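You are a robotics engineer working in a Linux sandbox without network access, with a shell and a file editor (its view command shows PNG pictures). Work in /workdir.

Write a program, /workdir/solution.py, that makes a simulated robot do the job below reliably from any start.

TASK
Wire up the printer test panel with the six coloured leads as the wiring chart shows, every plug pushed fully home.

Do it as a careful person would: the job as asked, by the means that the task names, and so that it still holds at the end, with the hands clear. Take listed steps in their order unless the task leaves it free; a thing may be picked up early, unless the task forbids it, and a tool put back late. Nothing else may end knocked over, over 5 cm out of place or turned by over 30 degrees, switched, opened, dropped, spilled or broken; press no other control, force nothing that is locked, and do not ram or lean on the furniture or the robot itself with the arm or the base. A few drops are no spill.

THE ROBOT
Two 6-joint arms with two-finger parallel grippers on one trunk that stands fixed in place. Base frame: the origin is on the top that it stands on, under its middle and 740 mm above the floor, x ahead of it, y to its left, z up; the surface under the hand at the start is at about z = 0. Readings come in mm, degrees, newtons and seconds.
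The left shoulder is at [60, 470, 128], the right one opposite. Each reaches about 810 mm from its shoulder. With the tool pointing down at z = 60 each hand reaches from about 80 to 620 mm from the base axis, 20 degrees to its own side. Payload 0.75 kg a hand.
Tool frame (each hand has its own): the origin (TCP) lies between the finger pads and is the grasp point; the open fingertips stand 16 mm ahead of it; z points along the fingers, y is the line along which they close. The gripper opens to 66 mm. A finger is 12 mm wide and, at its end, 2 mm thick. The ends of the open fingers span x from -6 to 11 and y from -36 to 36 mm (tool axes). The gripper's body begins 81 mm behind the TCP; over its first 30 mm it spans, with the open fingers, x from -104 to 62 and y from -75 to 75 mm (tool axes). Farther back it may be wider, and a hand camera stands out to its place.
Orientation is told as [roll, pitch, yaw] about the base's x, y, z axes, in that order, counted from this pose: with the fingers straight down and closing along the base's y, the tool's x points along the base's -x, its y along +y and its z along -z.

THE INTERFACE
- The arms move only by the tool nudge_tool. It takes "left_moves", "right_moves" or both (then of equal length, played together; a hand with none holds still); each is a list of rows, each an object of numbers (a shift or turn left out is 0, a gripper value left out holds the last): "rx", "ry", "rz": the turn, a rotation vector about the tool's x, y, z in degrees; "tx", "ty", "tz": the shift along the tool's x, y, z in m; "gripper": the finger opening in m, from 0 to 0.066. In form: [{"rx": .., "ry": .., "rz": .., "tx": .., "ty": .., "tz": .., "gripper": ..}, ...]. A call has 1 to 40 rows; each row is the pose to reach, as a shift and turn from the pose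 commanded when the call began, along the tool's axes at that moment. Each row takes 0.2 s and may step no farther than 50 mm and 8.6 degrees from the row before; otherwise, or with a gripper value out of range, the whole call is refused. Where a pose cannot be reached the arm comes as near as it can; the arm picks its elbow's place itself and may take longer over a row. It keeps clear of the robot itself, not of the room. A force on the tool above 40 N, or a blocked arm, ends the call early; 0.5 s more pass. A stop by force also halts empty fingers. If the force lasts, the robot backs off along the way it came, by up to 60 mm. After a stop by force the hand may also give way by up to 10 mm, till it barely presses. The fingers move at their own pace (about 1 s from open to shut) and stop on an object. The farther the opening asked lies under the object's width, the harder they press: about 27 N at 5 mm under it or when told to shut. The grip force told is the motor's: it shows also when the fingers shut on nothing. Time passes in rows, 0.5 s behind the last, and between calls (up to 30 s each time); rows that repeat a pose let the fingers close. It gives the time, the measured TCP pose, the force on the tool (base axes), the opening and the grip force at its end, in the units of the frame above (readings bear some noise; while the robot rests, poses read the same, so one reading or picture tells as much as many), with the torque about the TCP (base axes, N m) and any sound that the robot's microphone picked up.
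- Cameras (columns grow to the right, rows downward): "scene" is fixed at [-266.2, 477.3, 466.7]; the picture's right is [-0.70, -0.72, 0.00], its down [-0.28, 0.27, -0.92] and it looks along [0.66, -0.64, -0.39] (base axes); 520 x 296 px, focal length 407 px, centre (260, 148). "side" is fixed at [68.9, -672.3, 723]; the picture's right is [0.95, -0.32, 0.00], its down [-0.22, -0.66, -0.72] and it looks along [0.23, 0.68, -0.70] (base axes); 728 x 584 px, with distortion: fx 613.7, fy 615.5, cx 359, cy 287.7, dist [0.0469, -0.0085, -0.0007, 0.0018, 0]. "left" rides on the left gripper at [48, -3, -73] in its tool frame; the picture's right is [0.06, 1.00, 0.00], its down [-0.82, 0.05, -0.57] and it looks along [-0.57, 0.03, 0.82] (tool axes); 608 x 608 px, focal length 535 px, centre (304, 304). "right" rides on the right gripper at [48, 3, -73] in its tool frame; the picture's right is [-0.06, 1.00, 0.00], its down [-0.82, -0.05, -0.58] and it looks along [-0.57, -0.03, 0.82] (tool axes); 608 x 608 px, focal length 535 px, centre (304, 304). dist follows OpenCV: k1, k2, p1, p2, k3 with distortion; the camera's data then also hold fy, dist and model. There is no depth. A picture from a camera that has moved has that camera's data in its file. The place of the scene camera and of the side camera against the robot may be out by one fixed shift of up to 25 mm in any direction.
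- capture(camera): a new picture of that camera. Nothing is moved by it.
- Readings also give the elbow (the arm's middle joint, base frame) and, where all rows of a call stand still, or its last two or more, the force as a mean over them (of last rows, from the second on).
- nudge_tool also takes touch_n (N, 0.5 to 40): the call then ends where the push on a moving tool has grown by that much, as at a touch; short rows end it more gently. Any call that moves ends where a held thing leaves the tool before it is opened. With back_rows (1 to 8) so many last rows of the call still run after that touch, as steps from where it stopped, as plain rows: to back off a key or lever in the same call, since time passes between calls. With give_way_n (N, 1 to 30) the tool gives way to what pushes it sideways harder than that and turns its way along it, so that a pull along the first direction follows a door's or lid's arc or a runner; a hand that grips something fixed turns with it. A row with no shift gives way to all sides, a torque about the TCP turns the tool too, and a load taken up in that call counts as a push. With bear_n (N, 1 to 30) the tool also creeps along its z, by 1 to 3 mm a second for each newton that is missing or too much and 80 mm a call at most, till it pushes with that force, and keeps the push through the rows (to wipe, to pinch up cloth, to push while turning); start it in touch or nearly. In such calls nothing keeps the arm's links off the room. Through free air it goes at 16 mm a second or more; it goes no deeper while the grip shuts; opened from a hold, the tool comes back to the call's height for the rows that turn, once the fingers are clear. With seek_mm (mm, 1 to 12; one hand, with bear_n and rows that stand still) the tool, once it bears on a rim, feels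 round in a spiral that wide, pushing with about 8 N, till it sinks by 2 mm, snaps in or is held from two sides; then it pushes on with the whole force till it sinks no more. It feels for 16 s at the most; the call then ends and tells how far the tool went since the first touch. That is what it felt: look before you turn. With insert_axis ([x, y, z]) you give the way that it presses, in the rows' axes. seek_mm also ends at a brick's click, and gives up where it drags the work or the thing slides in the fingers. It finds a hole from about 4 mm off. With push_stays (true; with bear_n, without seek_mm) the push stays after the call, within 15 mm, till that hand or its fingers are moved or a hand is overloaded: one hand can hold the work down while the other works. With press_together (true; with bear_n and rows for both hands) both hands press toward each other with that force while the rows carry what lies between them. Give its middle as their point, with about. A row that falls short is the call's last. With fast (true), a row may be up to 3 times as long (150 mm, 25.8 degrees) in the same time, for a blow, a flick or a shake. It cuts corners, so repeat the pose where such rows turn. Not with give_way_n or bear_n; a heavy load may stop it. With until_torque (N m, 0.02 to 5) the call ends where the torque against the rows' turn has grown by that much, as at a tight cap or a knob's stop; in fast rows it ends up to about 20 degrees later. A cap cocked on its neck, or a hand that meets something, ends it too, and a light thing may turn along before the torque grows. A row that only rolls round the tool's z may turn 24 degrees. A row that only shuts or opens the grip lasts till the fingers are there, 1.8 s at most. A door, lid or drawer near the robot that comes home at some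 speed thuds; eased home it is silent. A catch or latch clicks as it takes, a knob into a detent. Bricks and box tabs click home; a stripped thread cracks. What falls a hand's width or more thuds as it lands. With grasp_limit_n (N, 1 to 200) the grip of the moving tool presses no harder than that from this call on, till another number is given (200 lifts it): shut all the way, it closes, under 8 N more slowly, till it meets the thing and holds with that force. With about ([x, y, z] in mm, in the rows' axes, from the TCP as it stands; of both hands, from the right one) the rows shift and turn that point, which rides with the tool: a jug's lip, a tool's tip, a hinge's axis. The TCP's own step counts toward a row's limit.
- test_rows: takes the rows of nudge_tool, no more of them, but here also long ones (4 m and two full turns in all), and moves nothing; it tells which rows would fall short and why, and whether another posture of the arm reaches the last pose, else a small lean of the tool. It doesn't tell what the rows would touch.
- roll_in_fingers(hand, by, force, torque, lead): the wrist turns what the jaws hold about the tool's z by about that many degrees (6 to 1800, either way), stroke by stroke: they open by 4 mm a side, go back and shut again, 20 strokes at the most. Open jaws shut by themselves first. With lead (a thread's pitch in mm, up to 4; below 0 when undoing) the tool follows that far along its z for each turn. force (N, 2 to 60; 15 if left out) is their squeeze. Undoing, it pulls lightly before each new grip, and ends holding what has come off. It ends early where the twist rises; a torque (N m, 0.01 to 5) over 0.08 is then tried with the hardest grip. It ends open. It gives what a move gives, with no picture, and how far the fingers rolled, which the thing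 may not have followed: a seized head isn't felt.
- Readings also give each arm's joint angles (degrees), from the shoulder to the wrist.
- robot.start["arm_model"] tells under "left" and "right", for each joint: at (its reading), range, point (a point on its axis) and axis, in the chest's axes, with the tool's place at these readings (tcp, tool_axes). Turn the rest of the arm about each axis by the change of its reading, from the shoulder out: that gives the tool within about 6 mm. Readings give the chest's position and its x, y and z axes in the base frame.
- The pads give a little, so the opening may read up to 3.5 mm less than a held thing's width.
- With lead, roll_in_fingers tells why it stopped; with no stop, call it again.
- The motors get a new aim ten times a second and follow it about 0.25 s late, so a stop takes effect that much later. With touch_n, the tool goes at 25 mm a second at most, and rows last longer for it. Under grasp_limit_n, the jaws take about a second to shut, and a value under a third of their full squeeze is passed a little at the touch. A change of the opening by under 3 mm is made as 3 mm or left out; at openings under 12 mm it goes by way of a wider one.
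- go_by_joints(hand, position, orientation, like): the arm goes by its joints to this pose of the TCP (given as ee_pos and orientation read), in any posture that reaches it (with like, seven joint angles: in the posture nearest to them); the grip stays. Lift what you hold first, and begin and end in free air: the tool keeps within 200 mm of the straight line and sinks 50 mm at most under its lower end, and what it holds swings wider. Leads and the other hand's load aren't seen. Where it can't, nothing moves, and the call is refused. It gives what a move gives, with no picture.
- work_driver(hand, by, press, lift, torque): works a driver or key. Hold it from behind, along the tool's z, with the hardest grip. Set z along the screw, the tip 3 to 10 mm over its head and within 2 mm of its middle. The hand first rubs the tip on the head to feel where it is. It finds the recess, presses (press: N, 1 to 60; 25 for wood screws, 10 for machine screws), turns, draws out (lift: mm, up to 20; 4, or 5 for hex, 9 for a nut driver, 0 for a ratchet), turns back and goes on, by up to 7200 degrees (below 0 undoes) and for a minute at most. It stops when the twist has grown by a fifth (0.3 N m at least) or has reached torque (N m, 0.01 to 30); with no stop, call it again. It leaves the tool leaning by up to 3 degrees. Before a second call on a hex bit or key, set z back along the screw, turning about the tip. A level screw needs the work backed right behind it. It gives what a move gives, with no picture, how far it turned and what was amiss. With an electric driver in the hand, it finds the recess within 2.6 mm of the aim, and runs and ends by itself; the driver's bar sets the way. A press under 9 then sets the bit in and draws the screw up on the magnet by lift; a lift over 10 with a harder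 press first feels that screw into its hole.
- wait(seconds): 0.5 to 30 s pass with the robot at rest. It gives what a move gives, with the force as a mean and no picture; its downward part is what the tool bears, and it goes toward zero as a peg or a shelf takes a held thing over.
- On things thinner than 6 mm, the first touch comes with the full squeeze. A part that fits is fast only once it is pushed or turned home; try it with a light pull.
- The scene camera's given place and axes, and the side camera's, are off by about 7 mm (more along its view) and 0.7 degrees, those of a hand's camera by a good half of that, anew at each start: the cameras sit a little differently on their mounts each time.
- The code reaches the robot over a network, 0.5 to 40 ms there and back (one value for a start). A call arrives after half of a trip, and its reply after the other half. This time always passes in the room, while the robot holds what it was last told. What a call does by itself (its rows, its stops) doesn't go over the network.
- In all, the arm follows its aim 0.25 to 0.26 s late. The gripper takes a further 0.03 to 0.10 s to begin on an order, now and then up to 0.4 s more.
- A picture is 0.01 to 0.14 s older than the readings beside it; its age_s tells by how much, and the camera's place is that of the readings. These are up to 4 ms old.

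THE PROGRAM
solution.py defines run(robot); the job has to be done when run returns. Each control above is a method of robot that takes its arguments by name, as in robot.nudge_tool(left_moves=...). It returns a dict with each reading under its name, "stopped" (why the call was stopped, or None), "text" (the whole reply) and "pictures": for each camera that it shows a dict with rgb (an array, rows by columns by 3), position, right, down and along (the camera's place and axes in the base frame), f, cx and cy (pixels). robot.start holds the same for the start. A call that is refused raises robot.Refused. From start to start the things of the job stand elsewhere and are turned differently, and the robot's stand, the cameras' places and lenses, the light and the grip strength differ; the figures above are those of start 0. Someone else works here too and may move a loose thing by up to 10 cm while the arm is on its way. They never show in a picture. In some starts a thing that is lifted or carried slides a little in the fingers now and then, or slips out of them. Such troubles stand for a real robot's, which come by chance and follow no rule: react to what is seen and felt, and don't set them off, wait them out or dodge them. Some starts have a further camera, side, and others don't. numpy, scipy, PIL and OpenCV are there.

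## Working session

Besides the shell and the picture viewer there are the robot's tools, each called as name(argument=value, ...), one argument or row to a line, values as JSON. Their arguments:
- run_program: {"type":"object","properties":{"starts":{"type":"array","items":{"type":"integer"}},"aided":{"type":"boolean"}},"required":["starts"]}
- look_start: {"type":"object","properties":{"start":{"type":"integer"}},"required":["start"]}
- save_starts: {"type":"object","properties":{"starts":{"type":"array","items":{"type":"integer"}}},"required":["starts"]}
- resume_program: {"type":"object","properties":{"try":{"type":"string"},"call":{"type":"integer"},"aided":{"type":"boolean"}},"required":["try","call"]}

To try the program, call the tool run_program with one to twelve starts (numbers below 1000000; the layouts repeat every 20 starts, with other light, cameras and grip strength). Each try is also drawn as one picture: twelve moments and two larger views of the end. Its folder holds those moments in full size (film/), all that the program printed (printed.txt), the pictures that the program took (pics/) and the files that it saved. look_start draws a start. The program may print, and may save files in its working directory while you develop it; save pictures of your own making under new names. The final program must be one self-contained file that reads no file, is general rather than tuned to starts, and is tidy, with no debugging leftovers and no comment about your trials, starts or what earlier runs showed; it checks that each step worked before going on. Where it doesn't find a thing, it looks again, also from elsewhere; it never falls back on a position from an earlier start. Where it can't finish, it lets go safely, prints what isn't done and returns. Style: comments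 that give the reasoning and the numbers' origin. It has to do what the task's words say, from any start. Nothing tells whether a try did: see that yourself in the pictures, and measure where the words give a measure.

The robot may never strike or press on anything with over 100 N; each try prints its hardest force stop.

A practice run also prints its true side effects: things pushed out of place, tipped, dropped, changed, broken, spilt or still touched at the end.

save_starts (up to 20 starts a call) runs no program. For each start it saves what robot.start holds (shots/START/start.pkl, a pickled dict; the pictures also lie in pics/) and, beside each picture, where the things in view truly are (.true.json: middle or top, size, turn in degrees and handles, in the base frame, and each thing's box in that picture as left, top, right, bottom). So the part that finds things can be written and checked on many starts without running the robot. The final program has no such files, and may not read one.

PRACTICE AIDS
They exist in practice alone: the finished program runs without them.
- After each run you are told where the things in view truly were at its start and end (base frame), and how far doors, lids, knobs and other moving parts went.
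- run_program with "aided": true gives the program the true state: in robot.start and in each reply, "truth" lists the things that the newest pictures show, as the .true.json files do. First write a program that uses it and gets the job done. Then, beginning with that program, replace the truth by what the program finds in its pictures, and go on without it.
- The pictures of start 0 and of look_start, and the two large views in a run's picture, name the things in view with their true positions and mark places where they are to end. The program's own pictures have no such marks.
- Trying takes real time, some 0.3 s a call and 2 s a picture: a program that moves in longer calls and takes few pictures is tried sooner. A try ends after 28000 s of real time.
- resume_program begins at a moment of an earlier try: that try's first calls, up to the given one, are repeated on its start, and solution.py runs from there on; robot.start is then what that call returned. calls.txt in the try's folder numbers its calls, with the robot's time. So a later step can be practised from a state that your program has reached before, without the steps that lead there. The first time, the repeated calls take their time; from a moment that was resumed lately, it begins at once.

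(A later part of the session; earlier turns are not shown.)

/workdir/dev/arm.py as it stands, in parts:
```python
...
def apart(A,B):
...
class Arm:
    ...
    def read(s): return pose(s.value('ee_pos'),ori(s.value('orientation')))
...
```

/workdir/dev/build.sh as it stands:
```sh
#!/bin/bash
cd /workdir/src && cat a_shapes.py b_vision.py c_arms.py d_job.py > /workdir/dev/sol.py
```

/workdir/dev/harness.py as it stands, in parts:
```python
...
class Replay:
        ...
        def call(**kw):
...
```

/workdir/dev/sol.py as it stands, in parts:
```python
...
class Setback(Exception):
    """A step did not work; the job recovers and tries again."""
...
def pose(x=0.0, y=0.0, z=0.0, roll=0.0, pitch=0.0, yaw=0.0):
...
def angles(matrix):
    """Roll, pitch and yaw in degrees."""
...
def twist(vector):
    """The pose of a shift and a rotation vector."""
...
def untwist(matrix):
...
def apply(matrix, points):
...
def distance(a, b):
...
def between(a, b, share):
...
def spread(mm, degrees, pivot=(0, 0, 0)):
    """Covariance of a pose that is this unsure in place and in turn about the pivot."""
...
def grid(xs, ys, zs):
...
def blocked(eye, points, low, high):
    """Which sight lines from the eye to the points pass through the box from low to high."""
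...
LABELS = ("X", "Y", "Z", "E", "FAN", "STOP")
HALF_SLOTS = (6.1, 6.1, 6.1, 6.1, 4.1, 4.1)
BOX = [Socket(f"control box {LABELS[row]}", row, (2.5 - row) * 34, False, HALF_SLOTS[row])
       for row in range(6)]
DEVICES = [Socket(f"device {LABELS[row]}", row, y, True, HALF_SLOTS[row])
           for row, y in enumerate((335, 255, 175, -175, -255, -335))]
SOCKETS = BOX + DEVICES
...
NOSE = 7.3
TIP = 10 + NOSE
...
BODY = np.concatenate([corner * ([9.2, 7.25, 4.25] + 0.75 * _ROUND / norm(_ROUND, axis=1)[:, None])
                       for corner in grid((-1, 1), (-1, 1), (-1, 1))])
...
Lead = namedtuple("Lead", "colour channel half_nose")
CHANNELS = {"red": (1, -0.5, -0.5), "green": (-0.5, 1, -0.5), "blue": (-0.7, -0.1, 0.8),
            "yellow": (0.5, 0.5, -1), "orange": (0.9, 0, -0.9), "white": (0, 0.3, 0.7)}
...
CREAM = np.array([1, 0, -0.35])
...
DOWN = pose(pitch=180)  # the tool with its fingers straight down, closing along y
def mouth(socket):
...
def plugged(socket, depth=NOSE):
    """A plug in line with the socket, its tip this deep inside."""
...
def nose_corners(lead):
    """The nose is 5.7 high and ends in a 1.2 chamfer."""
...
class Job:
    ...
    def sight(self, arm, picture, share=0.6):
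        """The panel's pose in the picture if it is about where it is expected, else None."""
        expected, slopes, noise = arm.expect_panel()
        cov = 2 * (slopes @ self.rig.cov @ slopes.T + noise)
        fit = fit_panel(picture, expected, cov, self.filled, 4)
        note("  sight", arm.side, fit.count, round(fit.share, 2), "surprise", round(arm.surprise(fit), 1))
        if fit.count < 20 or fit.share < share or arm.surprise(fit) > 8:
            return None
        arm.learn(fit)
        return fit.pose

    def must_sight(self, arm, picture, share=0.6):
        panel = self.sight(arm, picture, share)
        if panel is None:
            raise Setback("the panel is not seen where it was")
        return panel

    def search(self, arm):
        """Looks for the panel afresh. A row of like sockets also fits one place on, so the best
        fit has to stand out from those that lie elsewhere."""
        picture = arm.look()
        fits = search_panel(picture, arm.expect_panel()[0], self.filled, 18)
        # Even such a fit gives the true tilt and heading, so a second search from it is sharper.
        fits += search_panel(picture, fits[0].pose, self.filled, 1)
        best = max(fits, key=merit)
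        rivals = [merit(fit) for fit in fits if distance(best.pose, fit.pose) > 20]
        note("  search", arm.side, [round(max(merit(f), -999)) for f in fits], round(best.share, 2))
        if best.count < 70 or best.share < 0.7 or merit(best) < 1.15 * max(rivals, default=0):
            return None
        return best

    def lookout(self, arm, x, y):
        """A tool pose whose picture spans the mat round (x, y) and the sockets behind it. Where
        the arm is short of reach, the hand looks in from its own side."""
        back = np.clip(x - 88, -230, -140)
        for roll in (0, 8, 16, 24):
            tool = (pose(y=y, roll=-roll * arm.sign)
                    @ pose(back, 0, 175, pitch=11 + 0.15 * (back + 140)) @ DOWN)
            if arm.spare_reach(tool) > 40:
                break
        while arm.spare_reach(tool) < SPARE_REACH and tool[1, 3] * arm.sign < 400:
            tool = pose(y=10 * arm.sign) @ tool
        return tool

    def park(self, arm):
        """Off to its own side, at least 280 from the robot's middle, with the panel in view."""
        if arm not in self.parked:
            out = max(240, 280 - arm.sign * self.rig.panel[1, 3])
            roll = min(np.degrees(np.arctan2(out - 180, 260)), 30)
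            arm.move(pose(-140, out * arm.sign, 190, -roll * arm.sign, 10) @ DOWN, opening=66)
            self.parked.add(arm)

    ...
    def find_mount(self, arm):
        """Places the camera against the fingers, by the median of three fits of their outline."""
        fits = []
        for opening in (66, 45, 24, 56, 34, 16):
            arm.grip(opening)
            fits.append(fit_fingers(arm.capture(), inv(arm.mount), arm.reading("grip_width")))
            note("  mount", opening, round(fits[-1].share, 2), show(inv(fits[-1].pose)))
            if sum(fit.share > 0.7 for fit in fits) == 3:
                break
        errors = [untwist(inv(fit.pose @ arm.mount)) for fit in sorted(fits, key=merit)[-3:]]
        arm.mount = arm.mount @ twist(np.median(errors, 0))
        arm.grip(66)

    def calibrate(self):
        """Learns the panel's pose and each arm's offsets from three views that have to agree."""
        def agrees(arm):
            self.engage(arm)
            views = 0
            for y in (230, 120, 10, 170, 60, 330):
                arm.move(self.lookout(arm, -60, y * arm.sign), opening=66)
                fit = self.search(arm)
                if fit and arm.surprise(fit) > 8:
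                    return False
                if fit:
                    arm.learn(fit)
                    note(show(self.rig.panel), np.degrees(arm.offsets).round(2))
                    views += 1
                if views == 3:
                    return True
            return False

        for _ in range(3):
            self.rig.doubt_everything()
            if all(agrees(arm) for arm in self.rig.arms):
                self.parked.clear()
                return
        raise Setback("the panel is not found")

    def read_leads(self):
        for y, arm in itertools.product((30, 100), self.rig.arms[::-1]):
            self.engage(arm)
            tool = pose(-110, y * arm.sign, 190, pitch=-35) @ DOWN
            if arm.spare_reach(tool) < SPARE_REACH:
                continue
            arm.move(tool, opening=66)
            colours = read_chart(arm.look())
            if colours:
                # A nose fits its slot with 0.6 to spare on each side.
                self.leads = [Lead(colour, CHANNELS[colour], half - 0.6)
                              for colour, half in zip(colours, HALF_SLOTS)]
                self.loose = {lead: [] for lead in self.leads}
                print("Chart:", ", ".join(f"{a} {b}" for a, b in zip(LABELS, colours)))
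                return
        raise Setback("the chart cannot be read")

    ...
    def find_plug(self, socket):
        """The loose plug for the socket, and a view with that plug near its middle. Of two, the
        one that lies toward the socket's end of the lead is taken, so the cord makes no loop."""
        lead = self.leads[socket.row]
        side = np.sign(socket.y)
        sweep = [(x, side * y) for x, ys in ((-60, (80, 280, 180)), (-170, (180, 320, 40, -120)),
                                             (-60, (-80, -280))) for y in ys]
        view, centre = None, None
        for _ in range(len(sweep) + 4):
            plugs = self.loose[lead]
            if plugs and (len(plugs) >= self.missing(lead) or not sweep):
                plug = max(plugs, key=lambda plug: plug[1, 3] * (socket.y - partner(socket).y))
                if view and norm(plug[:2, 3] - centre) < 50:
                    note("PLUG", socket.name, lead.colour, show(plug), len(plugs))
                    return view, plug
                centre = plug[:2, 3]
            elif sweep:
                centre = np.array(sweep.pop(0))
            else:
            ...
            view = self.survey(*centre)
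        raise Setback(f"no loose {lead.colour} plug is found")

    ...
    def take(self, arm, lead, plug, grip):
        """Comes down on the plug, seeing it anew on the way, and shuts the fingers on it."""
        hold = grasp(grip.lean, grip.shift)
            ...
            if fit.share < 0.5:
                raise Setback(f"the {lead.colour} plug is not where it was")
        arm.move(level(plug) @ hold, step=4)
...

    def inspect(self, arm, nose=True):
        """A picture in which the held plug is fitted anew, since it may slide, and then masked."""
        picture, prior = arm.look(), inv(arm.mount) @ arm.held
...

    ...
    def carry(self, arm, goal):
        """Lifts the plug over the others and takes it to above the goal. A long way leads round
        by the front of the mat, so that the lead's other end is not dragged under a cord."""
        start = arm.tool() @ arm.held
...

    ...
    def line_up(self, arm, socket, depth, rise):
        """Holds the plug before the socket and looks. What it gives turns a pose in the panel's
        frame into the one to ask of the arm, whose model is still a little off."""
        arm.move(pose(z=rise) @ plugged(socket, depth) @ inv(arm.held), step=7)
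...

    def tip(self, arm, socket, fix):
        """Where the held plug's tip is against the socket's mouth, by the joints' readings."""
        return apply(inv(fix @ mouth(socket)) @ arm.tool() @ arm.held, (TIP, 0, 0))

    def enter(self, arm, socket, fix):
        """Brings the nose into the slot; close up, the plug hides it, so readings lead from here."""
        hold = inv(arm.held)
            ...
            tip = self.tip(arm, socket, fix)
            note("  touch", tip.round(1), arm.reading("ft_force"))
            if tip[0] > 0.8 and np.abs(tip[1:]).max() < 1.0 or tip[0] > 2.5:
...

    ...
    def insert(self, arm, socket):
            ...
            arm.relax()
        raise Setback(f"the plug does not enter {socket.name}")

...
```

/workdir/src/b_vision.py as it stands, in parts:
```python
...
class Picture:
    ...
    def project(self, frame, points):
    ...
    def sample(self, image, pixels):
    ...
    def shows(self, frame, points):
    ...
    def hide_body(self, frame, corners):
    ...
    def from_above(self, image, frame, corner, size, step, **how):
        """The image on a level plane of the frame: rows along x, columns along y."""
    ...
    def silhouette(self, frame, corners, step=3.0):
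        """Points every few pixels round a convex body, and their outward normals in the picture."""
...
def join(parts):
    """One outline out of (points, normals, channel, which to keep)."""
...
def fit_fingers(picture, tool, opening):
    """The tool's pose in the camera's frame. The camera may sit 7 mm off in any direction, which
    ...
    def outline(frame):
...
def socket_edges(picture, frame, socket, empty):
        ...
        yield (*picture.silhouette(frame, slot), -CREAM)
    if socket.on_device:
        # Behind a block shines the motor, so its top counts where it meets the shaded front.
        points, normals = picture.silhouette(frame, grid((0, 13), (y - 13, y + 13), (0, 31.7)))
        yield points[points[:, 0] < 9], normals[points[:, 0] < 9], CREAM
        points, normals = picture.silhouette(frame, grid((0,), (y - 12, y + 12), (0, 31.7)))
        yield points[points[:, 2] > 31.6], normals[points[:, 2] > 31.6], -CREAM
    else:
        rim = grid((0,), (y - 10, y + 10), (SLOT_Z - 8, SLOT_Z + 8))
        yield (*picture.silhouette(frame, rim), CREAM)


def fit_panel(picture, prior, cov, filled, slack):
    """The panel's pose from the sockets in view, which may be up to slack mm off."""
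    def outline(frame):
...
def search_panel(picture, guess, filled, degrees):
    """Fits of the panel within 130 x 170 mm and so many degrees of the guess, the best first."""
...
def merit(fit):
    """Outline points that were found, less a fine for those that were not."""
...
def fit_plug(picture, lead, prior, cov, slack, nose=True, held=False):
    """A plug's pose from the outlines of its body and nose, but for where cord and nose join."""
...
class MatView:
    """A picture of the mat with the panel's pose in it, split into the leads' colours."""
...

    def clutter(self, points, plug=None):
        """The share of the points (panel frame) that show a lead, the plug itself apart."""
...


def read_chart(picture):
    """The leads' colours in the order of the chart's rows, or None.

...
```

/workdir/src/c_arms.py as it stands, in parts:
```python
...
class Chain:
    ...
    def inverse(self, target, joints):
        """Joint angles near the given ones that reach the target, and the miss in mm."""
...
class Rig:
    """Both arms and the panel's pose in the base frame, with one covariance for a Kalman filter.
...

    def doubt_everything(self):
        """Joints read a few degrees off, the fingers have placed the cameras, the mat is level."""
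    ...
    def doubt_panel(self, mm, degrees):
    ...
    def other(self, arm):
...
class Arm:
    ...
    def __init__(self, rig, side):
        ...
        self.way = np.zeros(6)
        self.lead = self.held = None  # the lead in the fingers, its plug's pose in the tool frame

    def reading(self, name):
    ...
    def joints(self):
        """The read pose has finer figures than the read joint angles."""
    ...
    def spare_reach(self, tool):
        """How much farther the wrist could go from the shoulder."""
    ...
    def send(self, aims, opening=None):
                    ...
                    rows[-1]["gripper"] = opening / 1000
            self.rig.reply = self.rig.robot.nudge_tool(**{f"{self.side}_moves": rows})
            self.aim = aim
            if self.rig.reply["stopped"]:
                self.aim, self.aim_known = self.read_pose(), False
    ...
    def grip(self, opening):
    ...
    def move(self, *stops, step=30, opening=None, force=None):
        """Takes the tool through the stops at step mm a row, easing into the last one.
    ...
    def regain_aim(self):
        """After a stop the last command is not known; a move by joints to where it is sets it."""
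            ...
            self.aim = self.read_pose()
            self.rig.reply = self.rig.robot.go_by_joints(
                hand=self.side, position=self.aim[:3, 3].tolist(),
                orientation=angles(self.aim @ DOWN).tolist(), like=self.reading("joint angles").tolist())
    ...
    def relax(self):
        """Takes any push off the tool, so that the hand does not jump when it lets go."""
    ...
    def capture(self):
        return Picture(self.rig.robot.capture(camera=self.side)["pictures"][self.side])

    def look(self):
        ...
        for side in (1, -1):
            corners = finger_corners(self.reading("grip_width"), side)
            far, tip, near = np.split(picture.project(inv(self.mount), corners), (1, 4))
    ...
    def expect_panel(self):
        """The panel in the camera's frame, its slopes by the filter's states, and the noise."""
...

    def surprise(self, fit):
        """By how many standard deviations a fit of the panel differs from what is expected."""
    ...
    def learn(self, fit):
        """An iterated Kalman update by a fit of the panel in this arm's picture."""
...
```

View /workdir/tmp/a.png

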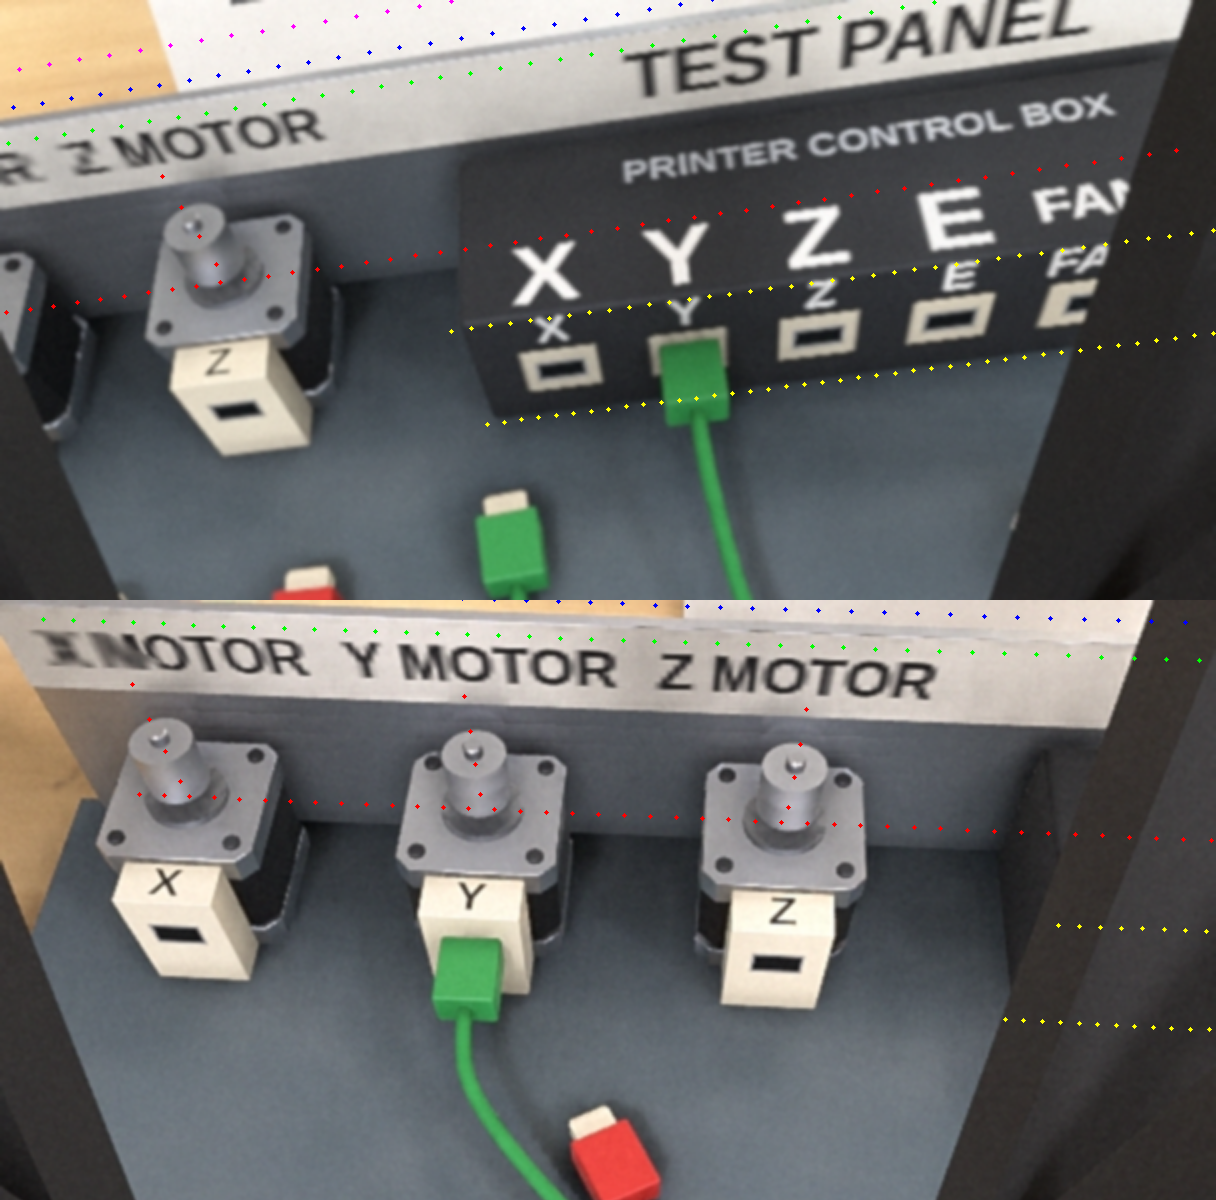

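```bash
cd /workdir; cp -r src tmp/src_v1; cat > src/d_job.py <<'E'
# ---------------------------------------------------------------------------------------- job

# The hand leans back over the cord: that keeps its body off the box, lets the camera see into the
# slot and adds reach. Beyond 35 degrees the camera would come too near the cords.
LEANS = (25, 35)
SPARE_REACH = 22  # with less, the elbow is within 30 degrees of straight
HOME = NOSE - 1.0  # a plug snaps home from about 5 mm deep, so a look tells the two apart
# The gripper's body and camera in the tool frame, where they come nearest to the work.
HAND = np.r_[grid((-104, 62), (-75, 75), (-81,)), grid((70,), (-25, 25), (-65,))]
FINGERTIPS = pose(-3.5, 0, -16)  # the tool in the frame of the point between its fingertips

# The cords are stiff: wired at both ends, one stands in an arc and covers what lies under it. In
# this order of rows and ends no arc closes over a plug that is still to be taken.
ORDER = [BOX[1], DEVICES[1], BOX[0], BOX[2], DEVICES[0], DEVICES[2],
         BOX[4], DEVICES[4], BOX[5], BOX[3], DEVICES[5], DEVICES[3]]

Grip = namedtuple("Grip", "lean entry opening")


def grasp(lean):
    """The tool in the frame of its plug: fingertips 2 behind the middle and 2 above the mat."""
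    return pose(-2, 0, -0.3, pitch=-lean) @ DOWN @ FINGERTIPS


def squared(plug):
    """The plug's pose with as much of its tilt as the hand follows: none within the 8 degrees
    that a fit may be off, and no more than keeps the lower fingertip off the mat."""
    roll, pitch, yaw = angles(plug)
    roll, pitch = (np.clip(angle, -most, most) * (abs(angle) > 8)
                   for angle, most in (((roll + 90) % 180 - 90, 30), (pitch, 15)))
    return pose(*plug[:2, 3], max(plug[2, 3], 4.3 + abs(roll) / 5), roll, pitch, yaw)


def partner(socket):
    return (BOX if socket.on_device else DEVICES)[socket.row]


def note(*things):
    pass


def show(matrix):
    return np.r_[matrix[:3, 3], angles(matrix)].round(1)


class Job:
    def __init__(self, robot):
        self.rig = Rig(robot)
        self.leads = []      # by the chart's rows
        self.loose = {}      # for each lead, where its loose plugs were last seen
        self.filled = set()  # sockets with a plug in them
        self.home = set()    # sockets whose plug was fully home at the last look
        self.parked = set()
        self.retries = 0     # of the step at hand
        self.upset = self.handled = False

    # Finding the way about

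    def sight(self, arm, picture, share=0.6):
        """The panel's pose in the picture if it is about where it is expected, else None."""
        expected, slopes, noise = arm.expect_panel()
        cov = 2 * (slopes @ self.rig.cov @ slopes.T + noise)
        fit = fit_panel(picture, expected, cov, self.filled, 4)
        note("  sight", arm.side, fit.count, round(fit.share, 2), "surprise", round(arm.surprise(fit), 1))
        if fit.count < 20 or fit.share < share or arm.surprise(fit) > 8:
            return None
        arm.learn(fit)
        return fit.pose

    def must_sight(self, arm, picture, share=0.6):
        panel = self.sight(arm, picture, share)
        if panel is None:
            raise Setback("the panel is not seen where it was")
        return panel

    def search(self, arm):
        """Looks for the panel afresh. A row of like sockets also fits one place on, so the best
        fit has to stand out from those that lie elsewhere."""
        picture = arm.look()
        fits = search_panel(picture, arm.expect_panel()[0], self.filled, 18)
        # Even such a fit gives the true tilt and heading, so a second search from it is sharper.
        fits += search_panel(picture, fits[0].pose, self.filled, 1)
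        best = max(fits, key=merit)
        rivals = [merit(fit) for fit in fits if distance(best.pose, fit.pose) > 20]
        note("  search", arm.side, round(merit(best)), round(max(rivals, default=0)), best.count, round(best.share, 2))
        if best.count < 70 or best.share < 0.7 or merit(best) < 1.15 * max(rivals, default=0):
            return None
        return best

    def room(self, arm, tool):
        """The arm's spare reach at this pose; none where a joint's range or the work is in the
        way. Cords hang up to 25 high, and motor shafts stand 54 high behind the sockets."""
        hand = apply(tool, HAND)
        if ((hand[:, 2] < np.where(hand[:, 0] > -15, 60, 30)).any()
                or arm.chain.inverse(self.rig.panel @ tool, arm.joints())[1] > 1):
            return min(0, arm.spare_reach(tool))
        return arm.spare_reach(tool)

    def within_reach(self, arm, x, y, tool):
        """From (x, y), the nearest place toward the arm's side where it holds the tool at ease."""
        while arm.spare_reach(pose(x, y) @ tool) < SPARE_REACH + 25 and y * arm.sign < 330:
            y += 10 * arm.sign
        return x, y

    def lookout(self, arm, x, y):
        """A tool pose whose picture spans the mat round (x, y) and the sockets behind it. Where
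        the arm is short of reach, the hand looks in from its own side."""
        back = np.clip(x - 88, -230, -140)
        for roll in (0, 8, 16, 24):
            tool = (pose(y=y, roll=-roll * arm.sign)
                    @ pose(back, 0, 175, pitch=11 + 0.15 * (back + 140)) @ DOWN)
            if arm.spare_reach(tool) > 40:
                break
        while arm.spare_reach(tool) < SPARE_REACH and tool[1, 3] * arm.sign < 400:
            tool = pose(y=10 * arm.sign) @ tool
        return tool

    def park(self, arm):
        """Off to its own side, at least 280 from the robot's middle, with the panel in view."""
        if arm not in self.parked:
            out = max(240, 280 - arm.sign * self.rig.panel[1, 3])
            roll = min(np.degrees(np.arctan2(out - 180, 260)), 30)
            arm.move(pose(z=max(0, 90 - arm.tool()[2, 3])) @ arm.tool(),
                     pose(-140, out * arm.sign, 190, -roll * arm.sign, 10) @ DOWN, opening=66)
            self.parked.add(arm)

    def engage(self, arm):
        self.park(self.rig.other(arm))
        self.parked.discard(arm)

    def find_mount(self, arm):
        """Places the camera against the fingers, by the median of three fits of their outline."""
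        self.park(arm)
        fits = []
        for opening in (66, 45, 24, 56, 34, 16):
            arm.grip(opening)
            fits.append(fit_fingers(arm.capture(), inv(arm.mount), arm.reading("grip_width")))
            note("  mount", opening, round(fits[-1].share, 2), show(inv(fits[-1].pose)))
            if sum(fit.share > 0.7 for fit in fits) == 3:
                break
        errors = [untwist(inv(fit.pose @ arm.mount)) for fit in sorted(fits, key=merit)[-3:]]
        arm.mount = arm.mount @ twist(np.median(errors, 0))
        arm.grip(66)

    def calibrate(self):
        """Learns the panel's pose and each arm's offsets from three views that have to agree."""
        self.rig.doubt_everything()
        for arm in self.rig.arms:
            self.engage(arm)
            views = 0
            for y in (230, 120, 10, 170, 60, 330):
                arm.move(self.lookout(arm, -60, y * arm.sign), opening=66)
                fit = self.search(arm)
                if fit and arm.surprise(fit) > 8:
                    raise Setback("the views of the panel do not agree")
                if fit:
                    arm.learn(fit)
                    note(show(self.rig.panel), np.degrees(arm.offsets).round(2))
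                    views += 1
                if views == 3:
                    break
            else:
                raise Setback("the panel is not found")
        self.parked.clear()

    def read_leads(self):
        for y, arm in itertools.product((30, 100), self.rig.arms[::-1]):
            self.engage(arm)
            tool = pose(-110, y * arm.sign, 190, pitch=-35) @ DOWN
            if arm.spare_reach(tool) < SPARE_REACH:
                continue
            arm.move(tool, opening=66)
            colours = read_chart(arm.look())
            if colours:
                # A nose fits its slot with 0.6 to spare on each side.
                self.leads = [Lead(colour, CHANNELS[colour], half - 0.6)
                              for colour, half in zip(colours, HALF_SLOTS)]
                self.loose = {lead: [] for lead in self.leads}
                print("Chart:", ", ".join(f"{a} {b}" for a, b in zip(LABELS, colours)))
                return
        raise Setback("the chart cannot be read")

    def view_mat(self, arm, x, y):
        self.parked.discard(arm)
        arm.move(self.lookout(arm, x, y), opening=66)
        picture = arm.look()
        panel = self.must_sight(arm, picture, 0.7)
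        for socket in self.filled:
            picture.hide_body(panel @ plugged(socket), BODY)
        return MatView(picture, panel)

    def survey(self, x, y):
        """Looks at the mat round (x, y) and brings what is known of the plugs there up to date.
        The hand at work keeps the job of looking while it can do so without much of a slant."""
        def ease(arm):
            return arm.spare_reach(pose(x - 88, y, 175) @ DOWN) + 90 * (arm not in self.parked)

        arm = max(self.rig.arms, key=ease)
        self.engage(arm)
        view = self.view_mat(arm, x, y)
        for lead, before in self.loose.items():
            if self.missing(lead):
                found = view.plugs(lead)
                self.loose[lead] = found + [
                    plug for plug in before if not view.picture.shows(view.panel @ plug, BODY).all()
                    and all(distance(plug, other) > 15 for other in found)]
        return view

    def missing(self, lead):
        row = self.leads.index(lead)
        return len({BOX[row], DEVICES[row]} - self.filled)

    def find_plug(self, socket):
        """The loose plug for the socket, and a view with that plug near its middle. Of two, the
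        one that lies toward the socket's end of the lead is taken, so the cord makes no loop."""
        lead = self.leads[socket.row]
        side = np.sign(socket.y)
        sweep = [(x, side * y) for x, ys in ((-60, (80, 280, 180)), (-170, (180, 320, 40, -120)),
                                             (-60, (-80, -280))) for y in ys]
        view, centre = None, None
        for _ in range(len(sweep) + 4):
            plugs = self.loose[lead]
            if plugs and (len(plugs) >= self.missing(lead) or not sweep):
                plug = max(plugs, key=lambda plug: plug[1, 3] * (socket.y - partner(socket).y))
                if view and norm(plug[:2, 3] - centre) < 50:
                    note("PLUG", socket.name, lead.colour, show(plug), len(plugs))
                    self.loose[lead] = [other for other in plugs if other is not plug]
                    return view, plug
                centre = plug[:2, 3]
            elif sweep:
                centre = np.array(sweep.pop(0))
            else:
                break
            view = self.survey(*centre)
        raise Setback(f"no loose {lead.colour} plug is found")

    # Taking and laying a plug

    def choose_entry(self, view, plug):
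        """Where along the plug, and how wide open, the fingers come down on the least of any
        cord. They slide to their place from there, which pushes a cord off the plug."""
        def cost(choice):
            entry, opening = choice
            across = np.arange(9, opening / 2 + 3, 1.5)
            swept = grid(np.arange(-8, 4.1, 2) + entry, np.r_[across, -across], (-3, 4, 11))
            swept = apply(squared(plug), swept)
            return (view.clutter(swept, plug) + (swept[:, 0].max() > -2)
                    + (abs(entry) + 30 - opening) / 500)

        choices = sorted(itertools.product((-8, -4, 0, 4, 8, 12, 16), (30, 24)), key=cost)
        note("  entry", [(c, round(float(cost(c)), 3)) for c in choices[:3]], round(cost((0, 30)), 3))
        return choices[self.retries]

    def take(self, arm, lead, plug, grip):
        """Comes down on the plug, seeing it anew on the way, and shuts the fingers on it."""
        hold = grasp(grip.lean)
        # At the first look the fingertips are still above all that stands on the panel.
        for back, height, step in ((30, 65, 30), (0, 13, 10)):
            tool = pose(z=height) @ squared(plug) @ pose(grip.entry - back) @ hold
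            arm.move(tool, step=step, opening=grip.opening)
            picture = arm.look()
            self.sight(arm, picture)
            camera = arm.tool() @ arm.mount
            fit = fit_plug(picture, lead, inv(camera) @ plug, spread((3, 3, 1.5), (6, 6, 6)), 4)
            plug = camera @ fit.pose
            note("  close", height, show(plug), fit.count, round(fit.share, 2), "tool", show(inv(squared(plug)) @ arm.tool() @ inv(hold))[:3])
            if fit.share < 0.5:
                raise Setback(f"the {lead.colour} plug is not where it was")
        self.handled = True
        for shift in sorted({grip.entry, 0}, key=abs, reverse=True):
            arm.move(squared(plug) @ pose(shift) @ hold, step=4)
        note("  down", show(inv(squared(plug)) @ arm.tool() @ inv(hold)))
        # The fingers square and centre the plug; its place along them and its pitch stay.
        off = hold @ inv(arm.tool()) @ plug
        arm.held = inv(hold) @ pose(off[0, 3], 0, off[2, 3], pitch=angles(off)[1])
        arm.lead, arm.origin = lead, arm.tool()
        arm.grip(0)
        self.inspect(arm)

    def inspect(self, arm, nose=True):
        """A picture in which the held plug is fitted anew, since it may slide, and then masked."""
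        picture, prior = arm.look(), inv(arm.mount) @ arm.held
        fit = fit_plug(picture, arm.lead, prior, spread(0.5, 1.5), 1, nose, held=True)
        if fit.share < 0.85:
            wide = fit_plug(picture, arm.lead, prior, spread((3, 1, 3), (3, 10, 3)), 4, nose, held=True)
            fit = max(fit, wide, key=merit)
        note("  held", show(grasp(25) @ arm.mount @ fit.pose), fit.count, round(fit.share, 2), arm.reading("grip_width"))
        # The pads give, so the 16 wide plug reads about 15; with a cord beside it, 17 or more.
        if fit.share < 0.4 or not 12 < arm.reading("grip_width") < 16.5:
            raise Setback(f"the {arm.lead.colour} plug is not well in the fingers")
        arm.held = arm.mount @ fit.pose
        picture.hide_body(fit.pose, np.r_[BODY, nose_corners(arm.lead)])
        return picture

    def release(self, arm):
        arm.relax()
        arm.grip(24)
        arm.lead = None
        arm.move(pose(-3, 0, 15) @ arm.tool(), pose(-10, 0, 40) @ arm.tool(), step=12)

    def carry(self, arm, goal):
        """Lifts the plug over the others and takes it to above the goal. A long way leads round
        by the front of the mat, so that the lead's other end is not dragged under a cord."""
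        start = arm.tool() @ arm.held
        arm.move(pose(-6, 0, max(0, 45 - start[2, 3])) @ arm.tool(), step=15)
        self.inspect(arm)
        stops = [pose(z=48 - goal[2, 3]) @ goal]
        if abs(goal[1, 3] - start[1, 3]) > 180 and self.missing(arm.lead) == 2:
            stops[:0] = [pose(-160, between(start, goal, share)[1, 3], 50) for share in (0.25, 0.85)]
        arm.move(*[stop @ inv(arm.held) for stop in stops], step=20)

    def lay(self, arm, tool):
        """Lowers the held plug from above till the tool has this pose, and lets go."""
        arm.move(pose(z=40) @ tool, pose(z=8) @ tool, step=12)
        arm.move(pose(z=0.5) @ tool, step=4)
        self.loose[arm.lead].append(tool @ arm.held)
        self.release(arm)

    def fetch(self, socket):
        """Takes the socket's plug in a hand that can also push it in, and gives that arm. If no
        hand can do both, one of them first lays the plug out straight and nearer."""
        def ease(choice, *places):
            arm, lean = choice
            return min(self.room(arm, pose(z=z) @ place @ grasp(lean)) for place in places for z in (0, 45))

        def best(leans, *places):
            for lean in leans:
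                choice = max(((arm, lean) for arm in self.rig.arms), key=lambda c: ease(c, *places))
                note("  ease", choice[0].side, lean, round(ease(choice, *places)))
                if ease(choice, *places) > SPARE_REACH:
                    return choice
            return None, None

        lead = self.leads[socket.row]
        for _ in range(3):
            view, plug = self.find_plug(socket)
            fingers = self.choose_entry(view, plug)
            arm, lean = best(LEANS, squared(plug), plugged(socket))
            if arm:
                self.engage(arm)
                self.take(arm, lead, plug, Grip(lean, *fingers))
                return arm
            arm, lean = best(LEANS + (10, 0), squared(plug))
            pusher = best(LEANS, plugged(socket))[0]
            if not arm or not pusher:
                break
            near = self.within_reach(arm, -150, socket.y, pose(z=50) @ grasp(lean))
            self.engage(arm)
            place = pose(z=5) @ self.view_mat(arm, *near).clear_place(near, lambda place: min(
                ease((arm, lean), place), ease((pusher, LEANS[0]), place)) > SPARE_REACH + 10)
            note("FERRY", show(place))
            self.take(arm, lead, plug, Grip(lean, *fingers))
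            self.carry(arm, place)
            self.inspect(arm)
            self.lay(arm, place @ inv(arm.held))
        raise Setback(f"the {lead.colour} plug cannot be brought to its socket")

    # Pushing a plug in

    def brace(self, arm, socket):
        """The free hand holds the panel down and back, since a firm push would slide it. Its view
        also makes sure of the panel: from close by, one socket looks like the next."""
        fingers = pose(roll=-15 * arm.sign) @ DOWN @ FINGERTIPS
        # The grippers are 150 wide, so 185 apart they are clear of each other.
        near = self.within_reach(arm, -110, socket.y + 215 * arm.sign, fingers)
        place = self.view_mat(arm, *near).clear_place(near, lambda place: (
            (place[1, 3] - socket.y) * arm.sign > 185 and arm.spare_reach(place @ fingers) > SPARE_REACH))
        arm.move(pose(z=35) @ place @ fingers, opening=0)
        arm.move(place @ fingers, step=8, force=(0, 0, -6))
        note("BRACE", show(place)[:2], show(arm.tool() @ inv(fingers))[:3], arm.reading("ft_force"))
        arm.move(arm.tool(), force=(-8, 0, -20))
        note("  brace", show(arm.tool() @ inv(fingers))[:3], arm.reading("ft_force"))

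    def line_up(self, arm, socket, depth, rise):
        """Holds the plug before the socket and looks. What it gives turns a pose in the panel's
        frame into the one to ask of the arm, whose model is still a little off."""
        arm.move(pose(z=rise) @ plugged(socket, depth) @ inv(arm.held), step=7)
        panel = self.must_sight(arm, self.inspect(arm))
        fix = arm.tool() @ arm.mount @ panel
        note("LINE", self.tip(arm, socket, fix).round(1), "fix", show(fix @ mouth(socket)) - show(mouth(socket)))
        return fix

    def tip(self, arm, socket, fix):
        """Where the held plug's tip is against the socket's mouth, by the joints' readings."""
        return apply(inv(fix @ mouth(socket)) @ arm.tool() @ arm.held, (TIP, 0, 0))

    def enter(self, arm, socket, fix):
        """Brings the nose into the slot; close up, the plug hides it, so readings lead from here."""
        hold = inv(arm.held)
        for depth in (-8, -4, -2, -1.5, -1):
            arm.move(fix @ plugged(socket, depth) @ hold, step=2)
            tip = self.tip(arm, socket, fix)
            note("  near", tip.round(1))
            if depth > -5 and np.abs(tip[1:]).max() < 0.7:
                break
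        # The chamfer forgives 1.3 mm. A nose that meets the face is slid over it under a light push.
        lead_by = np.zeros(3)
        for force in (0, 3, 4, 4):
            arm.move(fix @ pose(*lead_by) @ plugged(socket, 3) @ hold, step=1.5, force=(force, 0, 0))
            self.inspect(arm, nose=False)
            tip = self.tip(arm, socket, fix)
            note("  touch", tip.round(1), arm.reading("ft_force"))
            if tip[0] > 0.8 and np.abs(tip[1:]).max() < 1.0 or tip[0] > 2.5:
                break
            lead_by[1:] -= np.clip(tip[1:], -1.5, 1.5)
        return fix @ plugged(socket, 0) @ hold

    def push_home(self, arm, socket, fix, line):
        """Pushes harder step by step till the plug has snapped home, and firmly in any case. The
        tool keeps to the line through the given pose, however the plug turns in the fingers."""
        depth = self.tip(arm, socket, fix)[0]
        for force in (7, 12, 17, 21, 25, 29, 33):
            ahead = arm.tool()[0, 3] - line[0, 3] + np.clip(NOSE - depth, 0, 1.5)
            arm.move(pose(ahead) @ line, step=2, force=(force, 0, 0))
            self.inspect(arm, nose=False)
            felt = norm(arm.reading("ft_force"))
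            depth = self.tip(arm, socket, fix)[0] - felt / 25  # the links bend by 1 mm at 25 N
            note("  push", force, round(depth, 1), self.tip(arm, socket, fix).round(1), arm.reading("ft_force"), self.rig.other(arm).reading("ft_force"), show(self.rig.other(arm).tool())[:3])
            if depth > 2.5:
                self.filled.add(socket)
                arm.origin = arm.tool()
            if depth > HOME and force >= 17:
                break
            if felt > 34 or felt > 17 and depth < 0.7:  # the robot stops at 40; or it is on the face
                break
        self.rig.doubt_panel(1, 0.1)

    def insert(self, arm, socket):
        self.carry(arm, plugged(socket, -32))
        self.brace(self.rig.other(arm), socket)
        self.line_up(arm, socket, -25, 12)
        for lift in (0, 0.8, -0.8):  # height is what the camera gauges least well
            fix = self.line_up(arm, socket, -14, 0) @ pose(z=lift)
            self.push_home(arm, socket, fix, self.enter(arm, socket, fix))
            if socket in self.filled:
                self.release(arm)
                return
            arm.relax()
        raise Setback("the plug does not enter")

    def push_again(self, arm, socket, plug, lean):
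        self.brace(self.rig.other(arm), socket)
        self.take(arm, self.leads[socket.row], squared(plug), Grip(lean, 0, 24))
        self.push_home(arm, socket, arm.tool() @ arm.held @ inv(plug), arm.tool())
        self.release(arm)

    def gauge(self, arm, socket, lean):
        """How deep the plug sits in the socket, as seen from just above it with the fingers open."""
        lead = self.leads[socket.row]
        self.engage(arm)
        arm.move(pose(-15, 0, 50) @ plugged(socket) @ grasp(lean), opening=66)
        picture = arm.look()
        panel = self.must_sight(arm, picture)
        fit = max((fit_plug(picture, lead, panel @ plugged(socket, depth), spread((2, 0.3, 0.2), 1), 2.5,
                            nose=False) for depth in (NOSE, 3)), key=merit)
        depth = apply(inv(panel) @ fit.pose, (TIP, 0, 0))[0]
        slot = picture.sample(picture.rgb, picture.project(panel @ mouth(socket), grid((0,), (-2, 0, 2), (0,))))
        note("SEATED", socket.name, round(depth, 1), fit.count, round(fit.share, 2), slot.max().round())
        if fit.share > 0.45:
            return depth
        if slot.max() < 60:  # an empty slot is nearly black
            self.filled.discard(socket)
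            self.loose[lead].append(plugged(socket, -30))
        raise Setback(f"the {lead.colour} plug is not seen in it")

    def wire(self, socket):
        """Sees to it that the socket's plug is in it and fully home."""
        self.home.discard(socket)
        arms = self.rig.arms
        if socket not in self.filled:
            arms = [self.fetch(socket)]
            self.insert(arms[0], socket)
        arm = max(arms, key=lambda arm: arm.spare_reach(plugged(socket) @ grasp(LEANS[0])))
        lean = LEANS[int(arm.spare_reach(plugged(socket) @ grasp(LEANS[0])) < SPARE_REACH)]
        for _ in range(3):
            depth = self.gauge(arm, socket, lean)
            if depth > HOME:
                self.home.add(socket)
                return
            self.push_again(arm, socket, plugged(socket, depth), lean)
        raise Setback("the plug does not go home")

    # Setbacks

    def clear_hands(self):
        """Lifts the hands off the work. A plug that is in its socket or on the mat is left there."""
        for arm in self.rig.arms:
            if arm.lead and (arm.reading("grip_width") < 6 or distance(arm.tool(), arm.origin) < 10):
                self.loose[arm.lead].append(arm.tool() @ arm.held)
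                self.release(arm)
            elif arm.tool()[2, 3] < 70:
                back = pose(-15 if arm.lead else 0) @ arm.tool()
                arm.move(back, pose(z=75 - back[2, 3]) @ back, step=10)
            arm.regain_aim()

    def find_panel_again(self):
        arms = [arm for arm in self.rig.arms if not arm.lead]
        for arm in arms:
            self.park(arm)
            if self.sight(arm, arm.look(), 0.8) is not None:
                return
        self.rig.doubt_panel(80, 8)
        for y, arm in itertools.product((None, 130, 280), arms):
            if y:
                self.parked.discard(arm)
                arm.move(self.lookout(arm, -60, y * arm.sign))
            fit = self.search(arm)
            if fit:
                arm.learn(fit)
                note("MOVED", show(self.rig.panel))
                break
        self.parked.clear()
        for arm in arms:
            self.park(arm)

    def recover(self):
        """Gets the hands clear, finds the panel again in case it was moved, and puts a held plug
        back where it came from."""
        self.clear_hands()
        if self.leads:
            self.find_panel_again()
        for arm in self.rig.arms:
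            if arm.lead:
                self.lay(arm, arm.origin)
        self.upset = False

    def attempt(self, name, step, *arguments):
        """Tries a step up to four times, and tells whether it worked."""
        for self.retries in range(4):
            try:
                if self.upset:
                    self.recover()
                step(*arguments)
                return True
            except Setback as setback:
                print(f"{name}: {setback}")
                note("SETBACK", name, setback)
                self.upset = True
        return False

    def do(self):
        for arm in self.rig.arms:
            self.attempt(f"{arm.side} camera", self.find_mount, arm)
        if self.attempt("panel", self.calibrate) and self.attempt("chart", self.read_leads):
            # One cord may tug at another, so the last round has to be one that only looks.
            for sockets in [ORDER] + 4 * [sorted(SOCKETS, key=lambda socket: socket.y)]:
                self.handled = False
                if not all([self.attempt(socket.name, self.wire, socket) for socket in sockets]):
                    self.attempt("panel", self.calibrate)
                elif not self.handled:
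                    break
        for arm in self.rig.arms:
            self.attempt(f"{arm.side} hand", self.park, arm)
        undone = [socket.name for socket in SOCKETS if socket not in self.home]
        print("Not done: " + ", ".join(undone) if undone else "All twelve plugs are home.")


def run(robot):
    Job(robot).do()
E
python3 - <<'E'
p='/workdir/src/b_vision.py'; s=open(p).read()
old=s[s.index("    if socket.on_device:\n        # Behind a block"):s.index("    else:\n        rim = grid")]
new='''    if socket.on_device:
        # From above, a block's top and front are equally bright, and from low down the motor
        # behind it shines. So its top counts by the rear edge or the front one, as the view is.
        eye = inv(frame)[:3, 3]
        steep = eye[2] - 31.7 > -eye[0]
        points, normals = picture.silhouette(frame, grid((0, 13), (y - 13, y + 13), (0, 31.7)))
        keep = steep | (points[:, 0] < 9)
        yield points[keep], normals[keep], CREAM
        if not steep:
            points, normals = picture.silhouette(frame, grid((0,), (y - 12, y + 12), (0, 31.7)))
            yield points[points[:, 2] > 31.6], normals[points[:, 2] > 31.6], -CREAM
'''
s=s.replace(old,new)
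old=s[s.index("    def clutter(self, points, plug=None):"):s.index("def read_chart")]
new='''    def clutter(self, points, plug):
        """The share of the points (panel frame) that show a lead, this plug and its cord apart."""
        eye = inv(self.panel @ plug)[:3, 3]
        beyond = eye + 1.5 * (apply(inv(plug), points) - eye)
        own = (blocked(eye, beyond, (-11, -9, -6), (19, 9, 6))
               | blocked(eye, beyond, (-30, -3.5, -4), (-10, 3.5, 4)))
        covered = self.picture.sample(self.anything, self.picture.project(self.panel, points))
        return float(np.mean(np.where(self.picture.shows(self.panel, points), covered, 0.5) * ~own))

    def clear_place(self, near, allowed):
        """An allowed spot on the mat, as near to the given one as can be with 28 bare all round."""
        step, corner = 2.0, np.array([-250.0, -390.0, 8.0])
        bare = self.picture.from_above(self.picture.free * np.uint8(self.anything == 0), self.panel,
                                       corner, (250, 780), step)
        clearance = cv2.distanceTransform(bare, cv2.DIST_L2, 5) * step
        x, y = np.indices(bare.shape) * step + corner[:2, None, None]
        cost = np.hypot(x - near[0], y - near[1]) + 12 * np.maximum(28 - clearance, 0)
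        usable = (clearance > 10) & (-205 < x) & (x < -60) & (np.abs(y) < 345)
        spots = np.c_[x[usable], y[usable]][np.argsort(cost[usable])]
        for spot in spots[::4]:
            if allowed(pose(*spot)):
                return pose(*spot)
        raise Setback("no bare spot is found on the mat")


'''
s=s.replace(old,new)
open(p,'w').write(s)
p='/workdir/src/c_arms.py'; s=open(p).read()
s=s.replace("""        self.lead = self.held = None  # the lead in the fingers, its plug's pose in the tool frame
""","""        # The lead in the fingers, its plug in the tool frame, and where that may be let go of.
        self.lead = self.held = self.origin = None
""")
s=s.replace("""            self.rig.reply = self.rig.robot.nudge_tool(**{f"{self.side}_moves": rows})
            self.aim = aim
""","""            self.rig.reply = self.rig.call("nudge_tool", **{f"{self.side}_moves": rows})
            self.aim = aim
""")
s=s.replace("""            self.rig.reply = self.rig.robot.go_by_joints(
                hand=self.side, position""","""            self.rig.reply = self.rig.call(
                "go_by_joints", hand=self.side, position""")
s=s.replace("""self.rig.robot.capture(camera=self.side)""","""self.rig.call("capture", camera=self.side)""")
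s=s.replace("""    def doubt_everything(self):""","""    def call(self, control, **arguments):
        try:
            return getattr(self.robot, control)(**arguments)
        except self.robot.Refused as refusal:
            raise Setback(f"{control} was refused: {refusal}") from None

    def doubt_everything(self):""")
open(p,'w').write(s)
E
bash dev/build.sh; python3 -c "
import sys; sys.path.insert(0,'/workdir/dev'); import sol"
```

```text
(no output)
```

run_program(
  starts=[4],
)

```text
start 4: the program ran to its end; ended at 4700 s after 3590 calls; force stops 30, the hardest at 61 N; side effects: none; picture: runs/009_start4/film.png
truly, at the start (base frame, mm): red lead middle [266.0, 107.0, 15.0]; red lead plug middle [351.0, 135.0, 17.0], turned -90.0 degrees; red lead plug middle [351.0, 77.0, 17.0], turned -90.0 degrees; green lead middle [266.0, -18.0, 15.0]; green lead plug middle [351.0, 11.0, 17.0], turned -90.0 degrees; green lead plug middle [350.0, -47.0, 17.0], turned -90.0 degrees; blue lead middle [265.0, 230.0, 15.0]; blue lead plug middle [351.0, 259.0, 17.0], turned -90.0 degrees; blue lead plug middle [351.0, 201.0, 17.0], turned -90.0 degrees; yellow lead middle [266.0, -390.0, 15.0]; yellow lead plug middle [350.0, -361.0, 17.0], turned -90.0 degrees; yellow lead plug middle [350.0, -419.0, 17.0], turned -90.0 degrees; white lead middle [266.0, -142.0, 15.0]; white lead plug middle [350.0, -113.0, 17.0], turned -90.0 degrees; white lead plug middle [350.0, -171.0, 17.0], turned -90.0 degrees; orange lead middle [266.0, -266.0, 15.0]
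truly, at the end (base frame, mm): red lead middle [347.0, 143.0, 24.0]; red lead plug middle [402.0, 268.0, 32.0], turned -82.0 degrees; red lead plug middle [405.0, 21.0, 31.0], turned -98.0 degrees; green lead middle [338.0, 91.0, 18.0]; green lead plug middle [404.0, 188.0, 32.0], turned -83.0 degrees; green lead plug middle [400.0, -17.0, 29.0], turned -80.0 degrees; blue lead middle [332.0, 29.0, 22.0]; blue lead plug middle [405.0, 108.0, 32.0], turned -83.0 degrees; blue lead plug middle [408.0, -49.0, 32.0], turned -90.0 degrees; yellow lead middle [282.0, -199.0, 20.0]; yellow lead plug middle [403.0, -179.0, 22.0], turned -58.0 degrees; yellow lead plug middle [189.0, -291.0, 8.0], turned 146.0 degrees; white lead middle [300.0, -264.0, 22.0]; white lead plug middle [411.0, -321.0, 32.0], turned 91.0 degrees; white lead plug middle [292.0, -138.0, 20.0], turned 169.0 degrees; orange lead middle [358.0, -276.0, 23.0]
 box STOP: the orange plug is not well in the fingers
control box STOP: the orange plug is not well in the fingers
control box STOP: the plug does not enter
control box FAN: the white plug is not where it was
control box FAN: the white plug is not where it was
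control box FAN: the white plug is not where it was
control box FAN: the white plug is not where it was
control box E: the yellow plug cannot be brought to its socket
control box E: the yellow plug cannot be brought to its socket
control box E: the yellow plug cannot be brought to its socket
control box E: the yellow plug cannot be brought to its socket
control box Y: no loose green plug is found
control box Y: no loose green plug is found
control box Y: no loose green plug is found
control box Y: no loose green plug is found
control box X: the red plug is not seen in it
control box X: the red plug is not seen in it
control box X: the red plug is not seen in it
control box X: the red plug is not seen in it
device X: the red plug is not seen in it
device X: the red plug is not seen in it
device X: the red plug is not seen in it
device X: the red plug is not seen in it
device E: the yellow plug cannot be brought to its socket
device E: the yellow plug cannot be brought to its socket
device E: the yellow plug cannot be brought to its socket
device E: the yellow plug cannot be brought to its socket
control box FAN: the white plug is not where it was
control box FAN: the white plug is not where it was
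control box FAN: the white plug is not where it was
control box FAN: the white plug is not where it was
control box E: the yellow plug cannot be brought to its socket
control box E: the yellow plug cannot be brought to its socket
control box E: the yellow plug cannot be brought to its socket
control box E: the yellow plug cannot be brought to its socket
control box Y: no loose green plug is found
control box Y: no loose green plug is found
control box Y: no loose green plug is found
control box Y: no loose green plug is found
control box X: the red plug is not well in the fingers
control box X: the red plug is not seen in it
control box X: the red plug is not seen in it
control box X: the red plug is not seen in it
device Y: the green plug is not seen in it
device X: the red plug is not seen in it
device X: the red plug is not seen in it
device X: the red plug is not seen in it
device X: the red plug is not seen in it
Not done: control box X, control box Y, control box E, control box FAN, device X, device E
```

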